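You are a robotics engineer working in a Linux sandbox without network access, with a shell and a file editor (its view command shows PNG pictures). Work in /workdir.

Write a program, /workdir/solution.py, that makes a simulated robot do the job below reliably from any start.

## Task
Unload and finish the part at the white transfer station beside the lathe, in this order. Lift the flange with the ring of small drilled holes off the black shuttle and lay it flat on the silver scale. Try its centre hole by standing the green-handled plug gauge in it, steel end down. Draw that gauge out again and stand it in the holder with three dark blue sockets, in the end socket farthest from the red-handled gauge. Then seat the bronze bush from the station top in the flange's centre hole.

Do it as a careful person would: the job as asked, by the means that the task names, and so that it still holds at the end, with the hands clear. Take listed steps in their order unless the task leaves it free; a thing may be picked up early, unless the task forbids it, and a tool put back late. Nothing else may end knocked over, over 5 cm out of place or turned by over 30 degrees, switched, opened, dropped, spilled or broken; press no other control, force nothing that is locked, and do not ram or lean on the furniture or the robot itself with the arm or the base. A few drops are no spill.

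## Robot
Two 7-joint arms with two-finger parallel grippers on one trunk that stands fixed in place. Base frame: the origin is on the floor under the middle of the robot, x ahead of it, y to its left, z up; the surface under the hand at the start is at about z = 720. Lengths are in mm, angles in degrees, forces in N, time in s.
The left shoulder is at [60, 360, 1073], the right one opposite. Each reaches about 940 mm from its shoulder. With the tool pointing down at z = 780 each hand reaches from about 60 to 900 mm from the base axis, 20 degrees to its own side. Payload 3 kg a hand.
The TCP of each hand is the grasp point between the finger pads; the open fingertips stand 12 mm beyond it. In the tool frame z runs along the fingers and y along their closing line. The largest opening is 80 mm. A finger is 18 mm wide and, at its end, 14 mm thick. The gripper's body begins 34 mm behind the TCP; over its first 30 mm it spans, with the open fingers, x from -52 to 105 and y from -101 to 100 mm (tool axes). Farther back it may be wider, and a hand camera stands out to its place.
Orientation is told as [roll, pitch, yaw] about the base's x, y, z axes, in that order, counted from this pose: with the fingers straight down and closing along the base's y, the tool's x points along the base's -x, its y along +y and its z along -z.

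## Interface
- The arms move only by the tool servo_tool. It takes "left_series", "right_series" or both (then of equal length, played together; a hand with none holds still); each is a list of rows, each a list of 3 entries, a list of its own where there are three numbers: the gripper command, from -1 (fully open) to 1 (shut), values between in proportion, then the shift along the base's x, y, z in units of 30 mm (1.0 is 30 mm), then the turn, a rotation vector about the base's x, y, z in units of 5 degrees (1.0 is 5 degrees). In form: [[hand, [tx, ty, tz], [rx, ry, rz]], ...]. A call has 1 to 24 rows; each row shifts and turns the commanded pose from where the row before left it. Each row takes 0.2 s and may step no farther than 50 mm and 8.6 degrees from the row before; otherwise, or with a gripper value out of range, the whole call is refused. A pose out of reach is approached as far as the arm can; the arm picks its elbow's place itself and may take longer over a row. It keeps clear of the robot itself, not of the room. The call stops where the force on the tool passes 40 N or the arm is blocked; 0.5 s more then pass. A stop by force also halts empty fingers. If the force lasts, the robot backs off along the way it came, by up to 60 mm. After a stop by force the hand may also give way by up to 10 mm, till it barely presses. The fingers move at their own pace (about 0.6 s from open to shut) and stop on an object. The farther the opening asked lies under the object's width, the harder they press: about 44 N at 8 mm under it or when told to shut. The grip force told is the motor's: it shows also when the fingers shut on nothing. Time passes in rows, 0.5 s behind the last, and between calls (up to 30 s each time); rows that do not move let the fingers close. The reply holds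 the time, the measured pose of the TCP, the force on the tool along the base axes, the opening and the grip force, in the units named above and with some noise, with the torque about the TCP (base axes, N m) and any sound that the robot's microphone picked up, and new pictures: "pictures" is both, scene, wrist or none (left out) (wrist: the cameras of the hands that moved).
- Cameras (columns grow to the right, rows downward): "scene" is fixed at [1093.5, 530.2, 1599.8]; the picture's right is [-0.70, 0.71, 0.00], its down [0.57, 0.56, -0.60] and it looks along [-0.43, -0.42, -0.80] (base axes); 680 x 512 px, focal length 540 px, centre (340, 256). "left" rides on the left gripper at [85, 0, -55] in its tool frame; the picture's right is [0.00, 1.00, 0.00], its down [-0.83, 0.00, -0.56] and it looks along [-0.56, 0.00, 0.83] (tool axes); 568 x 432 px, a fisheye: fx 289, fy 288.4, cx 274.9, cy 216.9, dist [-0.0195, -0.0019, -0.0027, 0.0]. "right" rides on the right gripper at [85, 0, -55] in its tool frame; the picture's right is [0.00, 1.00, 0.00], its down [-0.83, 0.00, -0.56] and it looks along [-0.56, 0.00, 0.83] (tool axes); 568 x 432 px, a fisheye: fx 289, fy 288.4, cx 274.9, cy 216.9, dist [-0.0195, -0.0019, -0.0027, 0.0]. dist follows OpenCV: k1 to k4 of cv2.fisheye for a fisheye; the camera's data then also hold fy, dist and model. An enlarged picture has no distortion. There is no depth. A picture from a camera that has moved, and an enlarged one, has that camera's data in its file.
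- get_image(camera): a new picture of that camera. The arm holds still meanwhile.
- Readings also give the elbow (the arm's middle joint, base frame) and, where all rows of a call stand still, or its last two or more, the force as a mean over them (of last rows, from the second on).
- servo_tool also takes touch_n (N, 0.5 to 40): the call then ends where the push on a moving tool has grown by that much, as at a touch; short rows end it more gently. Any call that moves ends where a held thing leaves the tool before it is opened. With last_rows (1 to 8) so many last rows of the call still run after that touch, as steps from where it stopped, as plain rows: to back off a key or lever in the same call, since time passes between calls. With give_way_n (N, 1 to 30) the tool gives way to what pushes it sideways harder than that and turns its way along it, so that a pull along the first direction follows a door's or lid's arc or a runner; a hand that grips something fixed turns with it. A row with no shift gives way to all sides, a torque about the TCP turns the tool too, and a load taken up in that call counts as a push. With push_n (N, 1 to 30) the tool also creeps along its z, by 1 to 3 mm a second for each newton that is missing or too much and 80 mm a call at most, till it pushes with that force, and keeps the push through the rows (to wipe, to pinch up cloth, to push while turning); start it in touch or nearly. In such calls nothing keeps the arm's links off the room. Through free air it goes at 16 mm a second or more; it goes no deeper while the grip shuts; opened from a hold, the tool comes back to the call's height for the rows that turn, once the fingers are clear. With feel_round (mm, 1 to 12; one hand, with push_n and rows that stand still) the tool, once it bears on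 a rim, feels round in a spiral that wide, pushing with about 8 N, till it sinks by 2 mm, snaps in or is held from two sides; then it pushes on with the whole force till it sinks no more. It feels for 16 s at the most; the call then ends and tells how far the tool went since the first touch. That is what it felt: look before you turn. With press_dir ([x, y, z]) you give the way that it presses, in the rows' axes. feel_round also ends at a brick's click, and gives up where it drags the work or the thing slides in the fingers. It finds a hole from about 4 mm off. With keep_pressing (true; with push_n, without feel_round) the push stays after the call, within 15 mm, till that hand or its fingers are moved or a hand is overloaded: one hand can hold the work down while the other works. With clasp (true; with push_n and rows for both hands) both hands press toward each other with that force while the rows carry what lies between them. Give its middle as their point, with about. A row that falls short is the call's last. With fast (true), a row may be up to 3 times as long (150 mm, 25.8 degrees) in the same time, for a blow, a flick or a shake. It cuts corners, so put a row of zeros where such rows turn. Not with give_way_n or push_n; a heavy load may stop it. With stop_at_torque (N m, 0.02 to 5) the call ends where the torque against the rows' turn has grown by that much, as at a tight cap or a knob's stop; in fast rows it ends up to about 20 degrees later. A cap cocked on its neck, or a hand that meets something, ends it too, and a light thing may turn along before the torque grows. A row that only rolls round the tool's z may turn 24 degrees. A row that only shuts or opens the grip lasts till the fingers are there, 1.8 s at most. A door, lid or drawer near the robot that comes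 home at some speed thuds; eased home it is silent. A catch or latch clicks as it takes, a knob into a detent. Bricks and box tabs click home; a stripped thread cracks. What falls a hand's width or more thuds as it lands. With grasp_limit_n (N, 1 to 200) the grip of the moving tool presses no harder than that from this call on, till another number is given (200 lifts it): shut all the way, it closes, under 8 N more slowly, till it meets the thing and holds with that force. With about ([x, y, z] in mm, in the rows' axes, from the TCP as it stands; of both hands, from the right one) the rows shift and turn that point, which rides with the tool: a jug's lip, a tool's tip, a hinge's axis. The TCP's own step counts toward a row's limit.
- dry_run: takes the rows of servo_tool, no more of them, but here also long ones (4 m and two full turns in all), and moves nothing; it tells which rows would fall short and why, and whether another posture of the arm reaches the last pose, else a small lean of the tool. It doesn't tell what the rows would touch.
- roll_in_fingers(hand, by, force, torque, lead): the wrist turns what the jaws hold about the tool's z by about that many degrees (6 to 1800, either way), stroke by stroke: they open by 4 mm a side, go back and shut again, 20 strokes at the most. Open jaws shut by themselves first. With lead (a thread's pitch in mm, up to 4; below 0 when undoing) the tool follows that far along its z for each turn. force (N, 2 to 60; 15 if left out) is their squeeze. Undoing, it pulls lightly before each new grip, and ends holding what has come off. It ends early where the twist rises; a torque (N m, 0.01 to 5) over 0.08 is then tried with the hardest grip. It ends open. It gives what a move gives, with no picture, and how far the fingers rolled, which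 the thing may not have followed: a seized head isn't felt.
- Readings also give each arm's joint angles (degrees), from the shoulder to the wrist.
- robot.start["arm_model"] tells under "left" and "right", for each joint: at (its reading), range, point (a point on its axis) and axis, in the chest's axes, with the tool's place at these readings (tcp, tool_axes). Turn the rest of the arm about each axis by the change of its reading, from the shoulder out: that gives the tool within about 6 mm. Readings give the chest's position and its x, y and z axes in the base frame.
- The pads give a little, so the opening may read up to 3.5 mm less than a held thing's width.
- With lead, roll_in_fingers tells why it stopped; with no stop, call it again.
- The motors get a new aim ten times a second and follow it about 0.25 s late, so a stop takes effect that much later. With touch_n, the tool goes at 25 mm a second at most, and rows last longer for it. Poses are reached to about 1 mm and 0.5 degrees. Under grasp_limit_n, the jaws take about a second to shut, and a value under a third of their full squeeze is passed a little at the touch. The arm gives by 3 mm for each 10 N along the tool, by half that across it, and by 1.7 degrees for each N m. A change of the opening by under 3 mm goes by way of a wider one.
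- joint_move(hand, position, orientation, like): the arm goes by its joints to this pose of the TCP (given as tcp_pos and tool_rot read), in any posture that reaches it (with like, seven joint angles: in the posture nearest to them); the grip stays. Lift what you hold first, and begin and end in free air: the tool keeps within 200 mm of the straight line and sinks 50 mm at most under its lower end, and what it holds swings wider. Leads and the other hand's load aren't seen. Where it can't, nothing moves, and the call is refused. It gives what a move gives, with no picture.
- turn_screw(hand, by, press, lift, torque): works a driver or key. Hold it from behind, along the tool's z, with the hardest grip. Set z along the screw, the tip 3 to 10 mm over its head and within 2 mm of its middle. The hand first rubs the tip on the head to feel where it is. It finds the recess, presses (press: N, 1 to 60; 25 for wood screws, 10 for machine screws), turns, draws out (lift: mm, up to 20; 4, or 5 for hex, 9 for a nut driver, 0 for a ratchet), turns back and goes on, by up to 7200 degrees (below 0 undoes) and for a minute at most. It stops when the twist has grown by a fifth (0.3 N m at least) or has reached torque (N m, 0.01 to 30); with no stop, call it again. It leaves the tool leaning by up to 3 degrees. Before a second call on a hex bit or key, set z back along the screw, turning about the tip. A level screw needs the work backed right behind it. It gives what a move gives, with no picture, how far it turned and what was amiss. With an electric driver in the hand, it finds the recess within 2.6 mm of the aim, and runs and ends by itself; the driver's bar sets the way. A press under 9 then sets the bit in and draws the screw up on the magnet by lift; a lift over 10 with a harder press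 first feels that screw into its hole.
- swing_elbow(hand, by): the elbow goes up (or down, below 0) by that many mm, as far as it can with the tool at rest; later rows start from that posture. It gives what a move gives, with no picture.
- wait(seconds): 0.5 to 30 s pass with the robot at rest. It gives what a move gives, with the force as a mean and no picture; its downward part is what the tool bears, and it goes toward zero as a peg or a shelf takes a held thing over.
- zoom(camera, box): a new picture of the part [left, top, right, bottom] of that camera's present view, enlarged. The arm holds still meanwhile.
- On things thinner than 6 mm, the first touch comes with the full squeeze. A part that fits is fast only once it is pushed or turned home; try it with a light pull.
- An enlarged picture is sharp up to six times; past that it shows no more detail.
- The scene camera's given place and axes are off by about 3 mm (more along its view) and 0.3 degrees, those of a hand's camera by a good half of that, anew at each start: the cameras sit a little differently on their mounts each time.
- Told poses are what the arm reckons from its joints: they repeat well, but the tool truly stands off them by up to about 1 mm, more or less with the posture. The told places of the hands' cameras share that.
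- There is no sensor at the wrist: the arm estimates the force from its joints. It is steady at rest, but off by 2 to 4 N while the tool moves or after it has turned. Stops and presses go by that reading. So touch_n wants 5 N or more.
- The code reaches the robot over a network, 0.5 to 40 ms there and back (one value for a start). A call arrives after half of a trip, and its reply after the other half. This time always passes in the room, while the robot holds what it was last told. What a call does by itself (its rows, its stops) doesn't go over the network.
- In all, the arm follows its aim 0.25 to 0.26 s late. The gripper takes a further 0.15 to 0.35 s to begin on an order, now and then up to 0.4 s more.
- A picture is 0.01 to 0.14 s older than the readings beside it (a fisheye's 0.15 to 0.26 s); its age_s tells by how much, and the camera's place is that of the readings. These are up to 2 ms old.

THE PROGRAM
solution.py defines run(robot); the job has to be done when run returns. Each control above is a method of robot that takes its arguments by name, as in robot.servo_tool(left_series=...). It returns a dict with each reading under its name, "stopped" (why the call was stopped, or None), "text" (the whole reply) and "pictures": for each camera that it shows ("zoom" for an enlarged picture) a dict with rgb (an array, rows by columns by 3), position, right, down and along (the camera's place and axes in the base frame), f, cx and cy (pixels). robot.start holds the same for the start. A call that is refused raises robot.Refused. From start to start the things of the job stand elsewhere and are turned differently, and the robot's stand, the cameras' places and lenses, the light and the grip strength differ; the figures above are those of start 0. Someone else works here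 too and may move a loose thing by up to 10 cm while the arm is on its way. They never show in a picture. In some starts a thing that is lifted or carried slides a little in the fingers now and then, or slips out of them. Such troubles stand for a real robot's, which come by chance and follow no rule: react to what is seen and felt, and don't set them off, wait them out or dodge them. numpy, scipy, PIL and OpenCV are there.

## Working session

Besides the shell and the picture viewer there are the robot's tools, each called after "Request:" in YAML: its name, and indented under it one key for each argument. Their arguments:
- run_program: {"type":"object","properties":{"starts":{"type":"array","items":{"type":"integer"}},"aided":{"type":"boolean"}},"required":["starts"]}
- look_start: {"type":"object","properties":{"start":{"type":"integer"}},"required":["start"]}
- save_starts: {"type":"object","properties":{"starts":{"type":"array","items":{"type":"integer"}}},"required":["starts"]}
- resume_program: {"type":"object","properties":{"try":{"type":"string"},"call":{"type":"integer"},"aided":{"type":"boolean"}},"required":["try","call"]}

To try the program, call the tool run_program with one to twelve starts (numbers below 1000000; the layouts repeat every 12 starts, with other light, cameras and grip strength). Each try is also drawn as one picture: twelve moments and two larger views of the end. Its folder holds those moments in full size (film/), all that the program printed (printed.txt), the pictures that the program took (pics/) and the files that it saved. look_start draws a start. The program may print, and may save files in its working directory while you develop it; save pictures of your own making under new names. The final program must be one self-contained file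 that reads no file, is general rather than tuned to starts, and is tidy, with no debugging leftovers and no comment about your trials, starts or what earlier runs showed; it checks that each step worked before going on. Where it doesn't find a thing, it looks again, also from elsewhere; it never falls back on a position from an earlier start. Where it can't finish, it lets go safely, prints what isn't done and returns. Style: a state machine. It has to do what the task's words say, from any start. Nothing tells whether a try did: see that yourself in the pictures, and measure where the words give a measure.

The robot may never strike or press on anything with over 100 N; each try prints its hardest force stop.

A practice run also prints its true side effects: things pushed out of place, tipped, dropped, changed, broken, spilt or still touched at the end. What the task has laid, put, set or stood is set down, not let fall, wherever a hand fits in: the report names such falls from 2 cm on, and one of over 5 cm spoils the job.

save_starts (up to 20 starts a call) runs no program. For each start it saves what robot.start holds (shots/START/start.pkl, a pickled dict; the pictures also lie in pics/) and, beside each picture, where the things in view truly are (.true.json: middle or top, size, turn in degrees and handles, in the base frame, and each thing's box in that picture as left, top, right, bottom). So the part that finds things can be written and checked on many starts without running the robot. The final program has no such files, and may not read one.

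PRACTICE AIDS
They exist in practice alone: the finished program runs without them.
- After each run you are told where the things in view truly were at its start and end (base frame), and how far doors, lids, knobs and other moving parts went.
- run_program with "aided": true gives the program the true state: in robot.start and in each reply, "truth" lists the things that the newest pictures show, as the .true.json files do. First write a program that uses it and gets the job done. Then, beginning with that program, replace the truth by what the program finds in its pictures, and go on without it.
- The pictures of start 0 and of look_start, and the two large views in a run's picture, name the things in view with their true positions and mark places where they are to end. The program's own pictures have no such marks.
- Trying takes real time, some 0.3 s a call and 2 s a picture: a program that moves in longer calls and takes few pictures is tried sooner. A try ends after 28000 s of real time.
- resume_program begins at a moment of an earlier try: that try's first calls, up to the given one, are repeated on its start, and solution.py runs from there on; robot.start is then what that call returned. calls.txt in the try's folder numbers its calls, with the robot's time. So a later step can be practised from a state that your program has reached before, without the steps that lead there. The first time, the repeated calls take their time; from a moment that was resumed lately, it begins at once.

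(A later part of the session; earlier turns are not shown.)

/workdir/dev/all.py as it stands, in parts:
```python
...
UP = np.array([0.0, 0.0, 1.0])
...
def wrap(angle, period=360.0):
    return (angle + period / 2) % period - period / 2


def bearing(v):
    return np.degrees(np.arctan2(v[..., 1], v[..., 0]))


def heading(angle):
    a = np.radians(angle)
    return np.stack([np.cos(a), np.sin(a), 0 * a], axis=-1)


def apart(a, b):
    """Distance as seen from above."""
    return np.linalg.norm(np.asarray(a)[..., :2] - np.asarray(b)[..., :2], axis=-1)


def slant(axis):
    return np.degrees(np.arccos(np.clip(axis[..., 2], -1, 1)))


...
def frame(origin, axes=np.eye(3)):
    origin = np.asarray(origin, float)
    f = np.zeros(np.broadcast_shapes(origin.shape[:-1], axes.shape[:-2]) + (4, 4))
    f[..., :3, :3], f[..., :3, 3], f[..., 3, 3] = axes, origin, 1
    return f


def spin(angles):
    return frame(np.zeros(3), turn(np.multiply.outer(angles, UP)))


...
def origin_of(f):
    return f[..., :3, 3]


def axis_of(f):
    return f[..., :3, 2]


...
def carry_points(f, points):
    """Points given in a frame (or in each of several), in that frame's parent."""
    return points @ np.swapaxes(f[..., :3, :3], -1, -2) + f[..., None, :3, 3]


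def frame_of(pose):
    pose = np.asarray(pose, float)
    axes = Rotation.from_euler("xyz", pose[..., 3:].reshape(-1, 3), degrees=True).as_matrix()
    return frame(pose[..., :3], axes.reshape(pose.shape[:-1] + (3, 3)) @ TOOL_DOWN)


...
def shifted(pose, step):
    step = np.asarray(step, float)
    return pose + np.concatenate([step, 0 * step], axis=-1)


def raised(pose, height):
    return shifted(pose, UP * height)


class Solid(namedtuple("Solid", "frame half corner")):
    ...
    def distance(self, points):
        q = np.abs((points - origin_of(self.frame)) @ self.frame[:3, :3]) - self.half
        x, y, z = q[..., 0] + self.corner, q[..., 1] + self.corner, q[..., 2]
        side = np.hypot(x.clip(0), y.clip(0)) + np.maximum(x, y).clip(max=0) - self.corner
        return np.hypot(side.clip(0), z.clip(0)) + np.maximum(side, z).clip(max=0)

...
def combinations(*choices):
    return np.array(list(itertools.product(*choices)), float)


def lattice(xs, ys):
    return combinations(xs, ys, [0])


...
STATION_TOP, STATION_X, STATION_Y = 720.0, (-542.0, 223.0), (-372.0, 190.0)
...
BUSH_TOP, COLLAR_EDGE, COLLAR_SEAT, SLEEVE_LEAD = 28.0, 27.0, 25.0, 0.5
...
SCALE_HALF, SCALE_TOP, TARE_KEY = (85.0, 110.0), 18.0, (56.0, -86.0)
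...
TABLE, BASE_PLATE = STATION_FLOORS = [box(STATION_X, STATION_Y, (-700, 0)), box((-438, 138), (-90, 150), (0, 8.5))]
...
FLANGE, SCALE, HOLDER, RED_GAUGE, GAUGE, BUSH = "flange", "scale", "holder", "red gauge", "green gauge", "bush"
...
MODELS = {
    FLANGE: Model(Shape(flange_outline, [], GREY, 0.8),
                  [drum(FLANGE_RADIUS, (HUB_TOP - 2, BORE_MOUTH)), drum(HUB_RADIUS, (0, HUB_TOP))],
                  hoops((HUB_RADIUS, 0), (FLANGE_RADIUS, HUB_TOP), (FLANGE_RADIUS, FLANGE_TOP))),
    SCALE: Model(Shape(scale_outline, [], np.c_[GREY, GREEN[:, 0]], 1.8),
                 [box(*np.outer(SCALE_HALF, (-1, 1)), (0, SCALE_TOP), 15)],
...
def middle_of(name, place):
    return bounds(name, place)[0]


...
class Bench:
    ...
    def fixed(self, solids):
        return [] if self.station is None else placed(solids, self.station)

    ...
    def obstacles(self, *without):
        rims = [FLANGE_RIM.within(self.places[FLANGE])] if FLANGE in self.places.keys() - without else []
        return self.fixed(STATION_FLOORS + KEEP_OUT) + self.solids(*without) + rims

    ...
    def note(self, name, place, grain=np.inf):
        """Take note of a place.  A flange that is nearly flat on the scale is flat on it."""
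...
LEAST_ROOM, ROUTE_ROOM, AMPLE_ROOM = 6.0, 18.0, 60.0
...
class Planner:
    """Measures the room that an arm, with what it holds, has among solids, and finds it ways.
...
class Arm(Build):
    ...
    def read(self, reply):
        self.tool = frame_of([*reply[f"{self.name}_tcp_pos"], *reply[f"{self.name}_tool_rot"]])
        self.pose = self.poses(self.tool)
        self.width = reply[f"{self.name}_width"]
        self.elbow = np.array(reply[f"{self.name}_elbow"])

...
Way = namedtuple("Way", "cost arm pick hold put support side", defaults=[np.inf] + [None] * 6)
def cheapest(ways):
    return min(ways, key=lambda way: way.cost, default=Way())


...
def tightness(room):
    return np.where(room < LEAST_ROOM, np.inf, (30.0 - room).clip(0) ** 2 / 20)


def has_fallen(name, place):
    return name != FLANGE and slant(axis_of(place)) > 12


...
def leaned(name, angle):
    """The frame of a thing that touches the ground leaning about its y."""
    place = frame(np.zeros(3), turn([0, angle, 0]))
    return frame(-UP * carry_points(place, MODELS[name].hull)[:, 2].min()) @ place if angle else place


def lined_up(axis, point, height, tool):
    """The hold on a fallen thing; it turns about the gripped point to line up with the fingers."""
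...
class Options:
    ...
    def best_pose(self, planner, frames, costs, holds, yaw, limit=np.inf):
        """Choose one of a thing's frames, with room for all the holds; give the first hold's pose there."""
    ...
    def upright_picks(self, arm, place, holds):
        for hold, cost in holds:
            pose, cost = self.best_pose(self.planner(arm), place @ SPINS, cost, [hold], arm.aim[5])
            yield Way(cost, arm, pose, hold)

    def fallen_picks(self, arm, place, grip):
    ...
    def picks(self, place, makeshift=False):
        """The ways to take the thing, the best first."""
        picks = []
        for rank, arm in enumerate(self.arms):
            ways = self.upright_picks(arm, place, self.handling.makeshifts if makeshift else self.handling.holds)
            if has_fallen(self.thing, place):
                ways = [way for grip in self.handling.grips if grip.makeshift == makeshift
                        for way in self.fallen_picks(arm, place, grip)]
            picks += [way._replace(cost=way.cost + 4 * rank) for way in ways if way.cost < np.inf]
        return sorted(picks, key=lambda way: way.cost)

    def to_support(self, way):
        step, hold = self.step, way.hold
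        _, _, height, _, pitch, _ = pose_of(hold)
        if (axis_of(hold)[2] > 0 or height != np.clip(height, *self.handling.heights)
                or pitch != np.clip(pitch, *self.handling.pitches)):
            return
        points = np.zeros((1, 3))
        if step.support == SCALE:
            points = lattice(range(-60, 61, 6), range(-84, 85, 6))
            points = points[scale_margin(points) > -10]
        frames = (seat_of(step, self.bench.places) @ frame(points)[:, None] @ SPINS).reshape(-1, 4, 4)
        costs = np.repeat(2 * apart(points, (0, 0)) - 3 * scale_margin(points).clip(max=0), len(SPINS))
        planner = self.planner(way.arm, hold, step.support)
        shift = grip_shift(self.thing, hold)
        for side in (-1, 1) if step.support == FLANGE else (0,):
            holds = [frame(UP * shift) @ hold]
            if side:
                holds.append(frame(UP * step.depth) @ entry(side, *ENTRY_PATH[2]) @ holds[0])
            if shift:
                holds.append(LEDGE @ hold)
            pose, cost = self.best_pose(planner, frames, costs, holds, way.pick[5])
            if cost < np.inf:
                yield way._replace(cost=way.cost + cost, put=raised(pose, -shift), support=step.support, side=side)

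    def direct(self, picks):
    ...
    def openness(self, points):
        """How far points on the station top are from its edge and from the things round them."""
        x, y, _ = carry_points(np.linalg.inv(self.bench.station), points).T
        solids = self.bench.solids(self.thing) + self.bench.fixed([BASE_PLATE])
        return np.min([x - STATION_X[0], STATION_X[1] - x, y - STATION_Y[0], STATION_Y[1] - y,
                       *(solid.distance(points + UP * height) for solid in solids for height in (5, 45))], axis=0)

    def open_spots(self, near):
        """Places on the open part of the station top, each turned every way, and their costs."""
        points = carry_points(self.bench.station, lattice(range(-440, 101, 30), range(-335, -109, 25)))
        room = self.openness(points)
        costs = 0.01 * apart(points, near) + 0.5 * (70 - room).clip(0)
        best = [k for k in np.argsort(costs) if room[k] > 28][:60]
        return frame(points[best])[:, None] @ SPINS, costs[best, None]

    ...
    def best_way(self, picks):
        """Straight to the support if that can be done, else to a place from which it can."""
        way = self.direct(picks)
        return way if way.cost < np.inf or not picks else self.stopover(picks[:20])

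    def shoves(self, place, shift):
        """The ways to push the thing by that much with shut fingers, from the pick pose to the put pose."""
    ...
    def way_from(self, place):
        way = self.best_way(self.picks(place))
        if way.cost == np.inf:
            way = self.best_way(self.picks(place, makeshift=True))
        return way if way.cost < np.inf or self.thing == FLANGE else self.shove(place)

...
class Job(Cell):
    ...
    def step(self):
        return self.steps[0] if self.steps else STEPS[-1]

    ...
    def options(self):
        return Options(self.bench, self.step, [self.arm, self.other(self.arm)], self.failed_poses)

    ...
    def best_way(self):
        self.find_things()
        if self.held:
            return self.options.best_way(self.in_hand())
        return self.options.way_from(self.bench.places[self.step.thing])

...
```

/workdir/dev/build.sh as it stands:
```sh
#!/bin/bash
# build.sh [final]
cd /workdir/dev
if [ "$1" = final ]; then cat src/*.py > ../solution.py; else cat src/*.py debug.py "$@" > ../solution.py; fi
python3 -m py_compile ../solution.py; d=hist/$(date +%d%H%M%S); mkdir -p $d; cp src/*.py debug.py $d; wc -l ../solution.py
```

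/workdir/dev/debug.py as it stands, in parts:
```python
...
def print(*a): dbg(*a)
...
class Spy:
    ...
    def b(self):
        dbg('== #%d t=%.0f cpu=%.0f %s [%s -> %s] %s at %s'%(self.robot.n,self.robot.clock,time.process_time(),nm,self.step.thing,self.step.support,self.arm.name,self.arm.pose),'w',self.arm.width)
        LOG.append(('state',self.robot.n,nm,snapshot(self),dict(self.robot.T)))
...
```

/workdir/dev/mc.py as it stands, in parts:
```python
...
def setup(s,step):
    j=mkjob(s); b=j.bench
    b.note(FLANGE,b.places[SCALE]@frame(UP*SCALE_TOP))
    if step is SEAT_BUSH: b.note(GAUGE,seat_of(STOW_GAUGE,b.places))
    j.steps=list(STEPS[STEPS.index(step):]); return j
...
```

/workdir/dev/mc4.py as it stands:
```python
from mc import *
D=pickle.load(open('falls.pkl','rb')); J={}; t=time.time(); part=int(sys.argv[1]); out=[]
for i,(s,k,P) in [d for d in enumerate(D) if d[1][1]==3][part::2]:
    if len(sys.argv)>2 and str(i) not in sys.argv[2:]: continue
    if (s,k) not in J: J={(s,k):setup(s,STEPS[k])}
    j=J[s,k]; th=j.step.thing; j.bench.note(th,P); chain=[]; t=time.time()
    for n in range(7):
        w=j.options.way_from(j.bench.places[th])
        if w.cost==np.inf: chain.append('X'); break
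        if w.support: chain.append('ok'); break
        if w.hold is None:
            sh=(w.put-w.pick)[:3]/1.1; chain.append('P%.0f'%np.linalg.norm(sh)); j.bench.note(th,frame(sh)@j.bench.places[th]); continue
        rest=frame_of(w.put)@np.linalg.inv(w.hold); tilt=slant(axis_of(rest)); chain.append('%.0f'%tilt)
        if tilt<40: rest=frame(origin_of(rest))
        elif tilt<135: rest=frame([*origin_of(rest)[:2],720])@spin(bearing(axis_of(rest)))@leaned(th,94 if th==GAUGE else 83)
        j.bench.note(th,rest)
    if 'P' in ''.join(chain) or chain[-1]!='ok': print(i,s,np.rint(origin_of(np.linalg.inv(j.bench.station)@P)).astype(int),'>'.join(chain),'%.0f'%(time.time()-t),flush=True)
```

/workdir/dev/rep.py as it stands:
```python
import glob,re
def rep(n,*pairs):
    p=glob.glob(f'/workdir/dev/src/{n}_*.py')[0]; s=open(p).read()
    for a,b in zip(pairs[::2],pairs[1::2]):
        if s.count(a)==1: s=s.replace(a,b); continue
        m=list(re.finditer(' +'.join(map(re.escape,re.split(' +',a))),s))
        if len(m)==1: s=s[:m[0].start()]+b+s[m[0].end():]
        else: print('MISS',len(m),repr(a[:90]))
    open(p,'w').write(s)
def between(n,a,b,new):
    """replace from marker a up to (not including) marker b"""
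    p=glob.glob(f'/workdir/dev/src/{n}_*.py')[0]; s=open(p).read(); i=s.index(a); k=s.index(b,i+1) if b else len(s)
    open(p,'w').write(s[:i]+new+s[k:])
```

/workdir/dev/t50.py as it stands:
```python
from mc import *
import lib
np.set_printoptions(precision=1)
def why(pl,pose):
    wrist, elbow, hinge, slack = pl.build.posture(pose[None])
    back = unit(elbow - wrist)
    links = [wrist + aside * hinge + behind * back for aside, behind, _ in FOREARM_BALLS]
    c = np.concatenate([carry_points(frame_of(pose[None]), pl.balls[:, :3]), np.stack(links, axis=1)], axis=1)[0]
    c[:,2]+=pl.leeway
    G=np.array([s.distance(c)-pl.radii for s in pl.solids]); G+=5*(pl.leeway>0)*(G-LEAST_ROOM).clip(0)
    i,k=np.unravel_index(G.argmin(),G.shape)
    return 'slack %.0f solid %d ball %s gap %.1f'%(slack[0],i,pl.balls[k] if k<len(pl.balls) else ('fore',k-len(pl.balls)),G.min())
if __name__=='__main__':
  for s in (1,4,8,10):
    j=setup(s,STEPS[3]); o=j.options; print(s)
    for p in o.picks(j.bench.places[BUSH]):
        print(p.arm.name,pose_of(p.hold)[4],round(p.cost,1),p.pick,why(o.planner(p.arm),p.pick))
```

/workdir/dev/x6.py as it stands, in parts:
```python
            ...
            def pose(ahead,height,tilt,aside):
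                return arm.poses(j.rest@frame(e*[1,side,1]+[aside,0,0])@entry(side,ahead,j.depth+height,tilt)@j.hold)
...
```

```bash
cd /workdir/dev; cat > p1.py <<'E'
from rep import *
between(70,'''    def shoves(self, place, shift):''','''    def way_from(self, place):''','''    def shoves(self, place, ahead):
        """The ways to push the thing ahead with shut fingers, from the pick pose to the put pose."""
        hull = carry_points(place, MODELS[self.thing].hull)
        middle, solids = hull.mean(axis=0), self.bench.obstacles(self.thing)
        shifts = np.outer(np.arange(0, 80, 12), ahead)
        gaps = np.min([solid.distance(hull + 2 * UP + shifts[:, None]).min(axis=1) for solid in solids], axis=0)
        shifts = shifts[np.minimum.accumulate(gaps) > min(gaps[0], 0) - 3][1:]
        gains = self.openness(np.r_[middle[:2], STATION_TOP] + shifts) + 0.2 * apart(shifts, (0, 0))
        rises, asides, *angles = combinations((2, 9), (0, -8, 8), (0, -15, 15), (0, -22, 22, 44), range(0, 360, 15)).T
        behind = middle + ahead * (((hull - middle) @ ahead).min() - 19)
        points = behind + np.outer(rises, UP) + np.outer(asides, np.cross(UP, ahead))
        tools = frame_of(np.column_stack([points, *angles]))
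        for arm in self.arms:
            poses, planner = arm.poses(tools), Planner(arm, solids, 0.0, down=True)
            room = Planner(arm, self.bench.obstacles(), 0.0, down=True).room(poses)
            for shift, gain in zip(shifts + 8 * ahead, gains):
                live = room >= LEAST_ROOM
                room[live] = np.minimum(room[live], planner.room(shifted(poses[live], shift)))
                costs = rises + np.abs(asides) + 0.5 * tightness(room) - gain
                yield Way(costs.min(), arm, poses[costs.argmin()], put=shifted(poses[costs.argmin()], shift))

    def shove(self, place):
        """The way to push the thing farthest into the open."""
        return cheapest(way for ahead in heading(np.arange(0, 360, 20)) for way in self.shoves(place, ahead))

''')
E
python3 p1.py; sed -i 's|sh=(w.put-w.pick)\[:3\]/1.1;|sh=(w.put-w.pick)[:3]; sh=sh-8*unit(sh);|' mc4.py
python3 - <<'E'
s=open('/workdir/dev/mc.py').read()
s=s.replace("    b.note(FLANGE,b.places[SCALE]@frame(UP*SCALE_TOP))\n","    b.note(FLANGE,{0:frame([884,152,738.]),7:frame([877,160,738.]),3:frame([859,106,738.])}.get(s,b.places[SCALE]@frame(UP*SCALE_TOP)))\n")
open('/workdir/dev/mc.py','w').write(s)
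E
timeout 570 python3 mc4.py 0 > o0.txt 2>&1 & timeout 570 python3 mc4.py 1 > o1.txt 2>&1; wait; cat o0.txt o1.txt | sed 's/  */ /g' | paste - - 
```

```text
12 0 [-287 -319 14] P24>X 4	14 0 [-229 -249 14] P12>P24>X 7
46 2 [-412 -80 14] P36>P12>P12>X 14	50 2 [-138 -185 14] P12>X 6
64 3 [-263 -331 14] P12>P12>X 4	68 3 [-266 -266 14] X 2
70 3 [-476 -255 14] P12>P12>X 9	82 4 [-279 -212 14] P12>X 4
88 4 [-380 -77 14] P72>P72>85>11>ok 6	106 5 [-409 -212 14] P12>X 4
156 8 [-215 -266 14] P12>X 6	158 8 [-343 -301 14] P36>P12>P12>P12>P12>P12>P12 22
174 9 [-296 -250 23] X 3	176 9 [-309 -222 14] X 4
194 10 [-204 -285 14] X 4	208 11 [-386 -260 14] P12>P24>P24>P24>P24>P24>P24 30
11 0 [-348 -287 14] P24>X 4	13 0 [-209 -244 14] P36>P12>X 4
31 1 [-143 -249 14] P12>P12>P12>X 12	35 1 [-146 -250 14] P12>P12>P12>P12>P12>X 21
65 3 [-273 -292 14] X 2	67 3 [-273 -298 14] P12>P12>X 6
69 3 [-227 -301 14] X 1	71 3 [-368 -276 14] P24>P12>P12>P12>P12>P12>P12 22
121 6 [-389 -205 14] P24>P12>P12>P12>P12>P12>P12 23	123 6 [-174 -217 14] P12>X 3
157 8 [-204 -290 14] X 3	159 8 [-363 -230 14] P36>P12>X 10
161 8 [-283 -269 14] P12>P12>X 10	173 9 [-286 -199 14] P12>P36>P12>P12>X 25
177 9 [-307 -221 14] X 5	211 11 [-162 -260 14] P24>85>0>ok 7
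```

```bash
cd /workdir/dev; cat > t71.py <<'E'
from mc import *
from t50 import why
D=pickle.load(open('falls.pkl','rb'))
for i in map(int,sys.argv[1:]):
    s,k,place=D[i]; j=setup(s,STEPS[k]); j.bench.note(BUSH,place); o=j.options
    m=middle_of(BUSH,place); S=np.linalg.inv(j.bench.station)
    print(i,s,np.rint(carry_points(S,m[None])[0,:2]),'axis %.0f'%bearing(axis_of(S@place)),'to flange %.0f'%apart(m,origin_of(j.bench.places[FLANGE])),len(o.picks(place)),len(o.picks(place,True)))
    for op in (52,42):
      best=(-99,)
      for arm in j.arms:
        rises,dx,*ang=combinations((0,4,8),(-6,0,6),(0,-12,12,-24,24),range(-45,61,15),range(0,360,10)).T
        T=frame_of(np.column_stack([m+np.outer(rises,UP),*ang]))@frame(np.outer(dx,[1,0,0])); P=arm.poses(T)
        pl=Planner(arm,j.bench.obstacles(BUSH),op,down=True); r=pl.room(P)
        if r.max()>best[0]: k=r.argmax(); best=(round(r.max(),1),(r>6).sum(),np.rint(P[k]-np.r_[m,0,0,bearing(axis_of(place))]),why(pl,P[k]))
      print('   ',op,*best)
E
python3 t71.py 31 50 123 156 194 12 14 > o0.txt & python3 t71.py 46 82 106 176 161 159 70 > o1.txt; wait; cat o0.txt o1.txt | sed 's/  */ /g; s/\.\([] ]\)/\1/g'
```

```text
31 1 [-157 -243] axis 163 to flange 107 0 0
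 52 9.4 2 [ -5 1 5 12 30 -353] slack 12 solid 0 ball [ -6.5 -37 9.3 3 ] gap 9.4
 42 11.8 3 [ -5 1 5 12 30 -353] slack 12 solid 0 ball [ -6.5 -32 9.3 3 ] gap 14.8
50 2 [-142 -200] axis -97 to flange 108 0 0
 52 14.4 26 [ -6 0 6 12 15 -83] slack 18 solid 21 ball [ 3 33 4 8] gap 14.4
 42 17.9 23 [ -6 0 6 12 15 -83] slack 18 solid 21 ball [ 3 28 -4 8] gap 18.5
123 6 [-178 -232] axis -107 to flange 133 0 0
 52 18.9 39 [ 0 0 8 12 15 -68] slack 24 solid 23 ball [ 6.5 29 9.3 3 ] gap 18.9
 42 20.1 23 [ -4 -4 6 12 15 -78] slack 20 solid 0 ball [ -6.5 -32 9.3 3 ] gap 23.5
156 8 [-206 -278] axis -56 to flange 123 0 0
 52 0.7 0 [-4 5 8 24 0 6] slack 5 solid 13 ball [ 0 0 -170 50] gap 0.7
 42 0.7 0 [-4 5 4 24 0 6] slack 5 solid 13 ball [ 0 0 -170 50] gap 0.7
194 10 [-211 -272] axis 115 to flange 119 0 0
 52 4.5 0 [ 4 4 10 24 -15 -75] slack 27 solid 0 ball [ 6.5 -37 9.3 3 ] gap 4.5
 42 7.4 2 [ 4 4 10 24 -15 -75] slack 27 solid 30 ball [-36 -8 -48 18] gap 7.4
12 0 [-286 -334] axis -88 to flange 213 0 0
 52 8.6 4 [ -1 4 12 -24 -45 153] slack 9 solid 0 ball [ 9 93 -42 10] gap 13.1
 42 8.6 4 [ -1 4 12 -24 -45 153] slack 9 solid 0 ball [ 9 93 -42 10] gap 13.1
14 0 [-244 -246] axis 167 to flange 139 0 0
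 52 7.2 7 [ 5 4 8 12 0 8] slack 13 solid 13 ball [-36 8 -48 18] gap 7.2
 42 8.7 9 [ 0 0 4 12 -15 78] slack 19 solid 13 ball [-36 -8 -68 18] gap 8.7
46 2 [-400 -89] axis -37 to flange 389 0 0
 52 12.7 8 [-4 0 12 24 45 37] slack 55 solid 1 ball [-36 8 -48 18] gap 12.7
 42 13.1 26 [ 1 -6 6 0 15 -43] slack 31 solid 1 ball [-6.5 32 9.3 3 ] gap 13.1
82 4 [-292 -221] axis -150 to flange 133 0 0
 52 4.5 0 [ -5 -3 10 -24 15 180] slack 17 solid 0 ball [-6.5 37 9.3 3 ] gap 4.5
 42 5.8 0 [ -5 -3 10 -24 15 180] slack 17 solid 13 ball [ 6.5 -24 9.3 3 ] gap 5.8
106 5 [-401 -224] axis -60 to flange 402 0 0
 52 3.5 0 [ -1 -3 13 12 60 140] slack 54 solid 0 ball [-36 -8 -48 18] gap 3.5
 42 3.5 0 [ -1 -3 13 12 60 140] slack 54 solid 0 ball [-36 -8 -48 18] gap 3.5
176 9 [-294 -226] axis -17 to flange 151 0 0
 52 4.0 0 [ 0 -6 10 -24 15 62] slack 24 solid 13 ball [ 12 -60 -128 34] gap 4.0
 42 4.9 0 [ 0 0 8 -24 15 42] slack 38 solid 0 ball [-6.5 32 9.3 3 ] gap 4.9
161 8 [-280 -283] axis -83 to flange 198 0 0
 52 3.7 0 [ 0 0 8 24 30 93] slack 53 solid 0 ball [ -6.5 -37 9.3 3 ] gap 3.7
 42 5.3 0 [ 0 0 8 24 30 93] slack 53 solid 13 ball [ 6.5 24 9.3 3 ] gap 5.3
159 8 [-351 -219] axis 43 to flange 270 0 0
 52 5.9 0 [ 1 4 4 -12 45 27] slack 26 solid 28 ball [ -9 93 -42 10] gap 5.9
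 42 10.8 2 [ 3 4 5 -12 30 17] slack 16 solid 13 ball [ 6.5 -32 9.3 3 ] gap 10.8
70 3 [-481 -269] axis -112 to flange 375 0 0
 52 2.9 0 [ 4 -3 5 -12 -30 217] slack 44 solid 15 ball [-36 -8 -48 18] gap 2.9
 42 2.9 0 [ 4 -3 5 -12 -30 217] slack 44 solid 15 ball [-36 -8 -48 18] gap 2.9
```

```bash
cd /workdir/dev; cat > p1.py <<'E'
from rep import *
between(70,'''    def shoves(self, place, ahead):''',None,'''    def way_from(self, place):
        way = self.best_way(self.picks(place))
        return way if way.cost < np.inf else self.best_way(self.picks(place, makeshift=True))

''')
between(70,'''    def openness(self, points):''','''        costs = 0.01 * apart(points, near)''','''    def open_spots(self, near):
        """Places on the open part of the station top, each turned every way, and their costs."""
        grid = lattice(range(-440, 101, 30), range(-335, -109, 25))
        points = carry_points(self.bench.station, grid)
        solids = self.bench.solids(self.thing) + self.bench.fixed([BASE_PLATE])
        room = np.min([grid[:, 1] - STATION_Y[0],
                       *(solid.distance(points + UP * height) for solid in solids for height in (5, 45))], axis=0)
''')
between(70,'''    def fallen_picks(self, arm, place, grip):''','''    def picks(self, place''','''    def fallen_picks(self, arm, place, grip):
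        axis = axis_of(place)
        if slant(axis) > 160:
            grip = grip._replace(height=6.0, skew=90)
        point = origin_of(place) + grip.height * axis
        swings = self.thing == GAUGE and not grip.makeshift
        loose = [(0, -5, 5), (0, -6, 6), (0, -12, 12, -24, 24)] if grip.makeshift else [[0]] * 3
        rises, asides, aheads, rolls, skews, flips = combinations(
            (4.5, 7.5, 12) if self.thing == GAUGE else (0, 3.5, 7.5), *loose,
            range(-grip.skew, grip.skew + 1, 15), (0, 180)).T
        yaws = bearing(axis) + flips + skews
        points = point + np.outer(rises, UP) + asides[:, None] * heading(yaws + 90) + aheads[:, None] * heading(yaws)
        costs = rises ** 2 / 4 + np.abs(asides) + 2 * np.abs(aheads) + (slant(axis) < 160) * wrap(skews, 90) ** 2 / 30
        costs[swings & (rises > 10)] = np.inf
        planner = self.planner(arm)
        for pitch in (0, 15, -15, 30, -27, 43, -42):
            tools = frame_of(np.c_[points, rolls, np.full(len(yaws), pitch), yaws])
            pose, cost = self.best_pose(planner, tools, costs + 0.3 * abs(pitch), [np.eye(4)], arm.aim[5])
            if cost < (np.inf if grip.makeshift else 60):
                yield Way(cost, arm, pose, lined_up(UP if swings else axis, point, grip.height, frame_of(pose)))

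''')
E
python3 p1.py; sed -i '/if w.hold is None/,+1d' mc4.py
timeout 570 python3 mc4.py 0 > o0.txt 2>&1 & timeout 570 python3 mc4.py 1 > o1.txt 2>&1; wait; cat o0.txt o1.txt | sed 's/  */ /g' | paste - - - -
cat > mc5.py <<'E'
from mc import *
part=int(sys.argv[1]); rng=np.random.default_rng(part); N=0
for s in range(part,12,2):
  for k in (1,3):
    j=setup(s,STEPS[k]); th=j.step.thing; P0=j.bench.places[th]; b=j.bench
    for rep in range(6):
        for _ in range(500):
            P=frame(rng.uniform(45,100)*heading(rng.uniform(0,360)))@P0; H=carry_points(P,MODELS[th].hull)+UP
            x,y,_=origin_of(np.linalg.inv(b.station)@P)
            if min(so.distance(H).min() for so in b.obstacles(th)[1:])>15 and x>STATION_X[0]+25 and STATION_Y[0]+25<y<STATION_Y[1]-25: break
        else: continue
        b.note(th,P); chain=[]; t=time.time(); N+=1
        for n in range(5):
            w=j.options.way_from(b.places[th])
            if w.cost==np.inf: chain.append('X'); break
            if w.support: chain.append('ok'); break
            rest=frame_of(w.put)@np.linalg.inv(w.hold); tilt=slant(axis_of(rest)); chain.append('%.0f'%tilt)
            if tilt<40: rest=frame(origin_of(rest))
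            elif tilt<135: rest=frame([*origin_of(rest)[:2],720])@spin(bearing(axis_of(rest)))@leaned(th,94 if th==GAUGE else 83)
            b.note(th,rest)
        if chain[-1]!='ok': print(s,th[:5],round(x),round(y),'>'.join(chain),end=' | ',flush=True)
print('of',N)
E
```

```text
14 0 [-229 -249 14] X 1	64 3 [-263 -331 14] X 1	68 3 [-266 -266 14] X 2	70 3 [-476 -255 14] X 2
82 4 [-279 -212 14] X 2	106 5 [-409 -212 14] X 1	156 8 [-215 -266 14] X 3	174 9 [-296 -250 23] X 2
176 9 [-309 -222 14] X 2	194 10 [-204 -285 14] X 2	208 11 [-386 -260 14] X 2	11 0 [-348 -287 14] X 1
13 0 [-209 -244 14] X 1	31 1 [-143 -249 14] X 2	35 1 [-146 -250 14] X 2	65 3 [-273 -292 14] X 2
69 3 [-227 -301 14] X 1	71 3 [-368 -276 14] X 2	157 8 [-204 -290 14] X 2	161 8 [-283 -269 14] X 2
177 9 [-307 -221 14] X 2	211 11 [-162 -260 14] X 2		
```

```bash
cd /workdir/dev; timeout 570 python3 mc5.py 0 > o0.txt 2>&1 & timeout 570 python3 mc5.py 1 > o1.txt 2>&1; wait; cat o0.txt o1.txt; grep -h "TRUTH moved \(bronze\|green\)" ../runs/0[1-4]*/dbg.txt | grep "tilt 0" | sed 's/.*moved \([a-z]*\)[^[]*\[\([-0-9.]*\), \([-0-9.]*\), \([-0-9.]*\)\] -> \[\([-0-9.]*\), \([-0-9.]*\), \([-0-9.]*\)\].*/\1 \2 \3 \4 \5 \6 \7/' | awk '$4==$7 && ($2-$5)^2+($3-$6)^2>900 {printf "%s %d %d -> %d %d\n",$1,$2,$3,$5,$6}' | sort -u | paste - - -
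```

```text
0 bush -424 -279 X | 2 bush -369 -246 X | 6 bush -394 -242 X | 8 bush -408 -278 X | of 72
1 bush -375 -250 X | 9 bush -387 -211 X | 9 bush -367 -224 X | 11 bush -413 -217 X | 11 bush -381 -273 X | 11 bush -403 -238 X | of 69
bronze 390 -195 -> 453 -133	bronze 395 19 -> 355 60	bronze 599 -205 -> 643 -180
bronze 611 -9 -> 617 -95	bronze 658 -46 -> 674 2	bronze 659 6 -> 665 71
bronze 744 -181 -> 743 -128		
```

```bash
cd /workdir/dev; cat > t72.py <<'E'
from mc import *
from t50 import why
for s,x,y in [(0,-424,-279),(2,-369,-246),(6,-394,-242),(8,-408,-278),(1,-375,-250),(9,-387,-211),(9,-367,-224),(11,-413,-217),(11,-381,-273),(11,-403,-238)][int(sys.argv[1])::2]:
    j=setup(s,STEPS[3]); m=carry_points(j.bench.station,np.array([[x,y,28.]]))[0]
    for rolls in ((0,),(0,-12,12,-24,24)):
      best=(-99,)
      for arm in j.arms:
        rises,dx,*ang=combinations((0,4),(0,),rolls,range(-70,71,10),range(0,360,10)).T
        T=frame_of(np.column_stack([m+np.outer(rises,UP),*ang]))@frame(np.outer(dx,[1,0,0])); P=arm.poses(T)
        pl=Planner(arm,j.bench.obstacles(BUSH),52,down=True); r=pl.room(P)
        if r.max()>best[0]: k=r.argmax(); best=(round(r.max(),1),(r>6).sum(),np.rint(P[k][3:]),np.rint(pl.room(np.array([raised(P[k],h) for h in (16,27,55)]))),why(pl,P[k]))
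      print(s,x,y,*best)
E
python3 t72.py 0 > o0.txt & python3 t72.py 1 > o1.txt; wait; cat o0.txt o1.txt | sed 's/  */ /g; s/\.\([] ]\)/\1/g'
```

```text
0 -424 -279 6.8 5 [ 0 60 -60] [7 5 5] slack 31 solid 0 ball [-36 -8 -48 18] gap 6.8
0 -424 -279 12.9 39 [ 12 -30 120] [13 13 8] slack 38 solid 15 ball [-36 8 -48 18] gap 12.9
6 -394 -242 -0.7 0 [ 0 -30 -50] [-1 -1 -9] slack 2 solid 15 ball [ 0 -42 -15 12] gap -0.7
6 -394 -242 0.5 0 [ 24 50 140] [-11 -22 -22] slack 62 solid 13 ball [ 9 -93 -42 10] gap 0.5
1 -375 -250 -6.0 0 [-0 50 90] [ -7 -15 -16] slack 61 solid 24 ball [ 0 88 -112 16] gap -6.0
1 -375 -250 -0.7 0 [ 24 -20 0] [ -9 -9 -21] slack 3 solid 15 ball [ 90 4 -59 24] gap -0.7
9 -367 -224 9.0 4 [ 0 20 130] [ 5 -3 -10] slack 26 solid 24 ball [ 0 82 -80 22] gap 9.0
9 -367 -224 9.0 5 [ 0 20 130] [ 5 -3 -10] slack 26 solid 24 ball [ 0 82 -80 22] gap 9.0
11 -381 -273 3.4 0 [ 0 50 -110] [ -8 -18 -19] slack 53 solid 13 ball [ 6.5 37 9.3 3 ] gap 3.4
11 -381 -273 4.4 0 [ 24 40 -90] [ -2 -12 -18] slack 25 solid 13 ball [ 6.5 37 9.3 3 ] gap 4.4
2 -369 -246 -7.8 0 [ 0 50 80] [ -9 -19 -21] slack 27 solid 13 ball [ -3 -33 -4 8] gap -7.8
2 -369 -246 -3.5 0 [ 24 -10 170] [-10 -10 -23] slack 34 solid 13 ball [ 0 41 -80 22] gap -3.5
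8 -408 -278 12.7 10 [ -0 -30 80] [12 12 6] slack 13 solid 15 ball [-36 8 -48 18] gap 13.8
8 -408 -278 13.9 25 [ 12 -30 70] [14 14 8] slack 19 solid 15 ball [ -9 93 -42 10] gap 13.9
9 -387 -211 9.6 3 [ 0 50 110] [ 1 -2 -2] slack 59 solid 28 ball [ -9 93 -42 10] gap 9.6
9 -387 -211 12.9 13 [-24 -20 -30] [13 13 12] slack 49 solid 13 ball [-36 8 -48 18] gap 12.9
11 -413 -217 3.3 0 [ 0 20 100] [ 5 -3 -17] slack 24 solid 15 ball ('fore', np.int64(2)) gap 3.3
11 -413 -217 8.3 7 [-12 -20 -80] [10 12 3] slack 14 solid 24 ball [ 0 -82 -80 22] gap 8.3
11 -403 -238 -6.4 0 [ -0 -20 -90] [ -7 -7 -11] slack 5 solid 15 ball [ -3 -33 4 8] gap -6.4
11 -403 -238 2.2 0 [ 24 -20 180] [-14 -19 -19] slack 46 solid 14 ball [ 0 62 -112 16] gap 2.2
```

```bash
cd /workdir/dev; cat > p1.py <<'E'
from rep import *
rep(70,'''        if slant(axis) > 160:
            grip = grip._replace(height=6.0, skew=90)
''','''        on_end = abs(axis[2]) > 0.94
        if on_end:
            grip = grip._replace(height=BUSH_TOP / 2 + 8 * axis[2], skew=90)
''','''(slant(axis) < 160) * wrap''','''(not on_end) * wrap''',
'''            ways = self.upright_picks(arm, place, self.handling.makeshifts if makeshift else self.handling.holds)
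            if has_fallen(self.thing, place):
                ways = [way for grip in self.handling.grips if grip.makeshift == makeshift
                        for way in self.fallen_picks(arm, place, grip)]
            picks += [way._replace(cost=way.cost + 4 * rank) for way in ways if way.cost < np.inf]
''','''            ways = [] if fallen else list(self.upright_picks(arm, place, holds))
            if fallen or (makeshift and self.thing == BUSH and not ways):
                ways = [way for grip in self.handling.grips if grip.makeshift == makeshift
                        for way in self.free_picks(arm, place, grip)]
            picks += [way._replace(cost=way.cost + 4 * rank) for way in ways]
''','''        picks = []
''','''        holds = self.handling.makeshifts if makeshift else self.handling.holds
        picks, fallen = [], has_fallen(self.thing, place)
''','''            yield Way(cost, arm, pose, hold)
''','''            if cost < np.inf:
                yield Way(cost, arm, pose, hold)
''','''    def fallen_picks(self, arm, place, grip):
''','''    def free_picks(self, arm, place, grip):
        """Picks from any side, for a thing that has fallen or is hemmed in."""
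''')
E
python3 p1.py; timeout 570 python3 mc5.py 0 > o0.txt 2>&1 & timeout 570 python3 mc5.py 1 > o1.txt 2>&1; wait; cat o0.txt o1.txt; bash build.sh
```

```text
2 bush -369 -246 X | 6 bush -394 -242 X | of 72
1 bush -375 -250 X | 11 bush -413 -217 X | 11 bush -381 -273 X | 11 bush -403 -238 X | of 69
2213 ../solution.py
```

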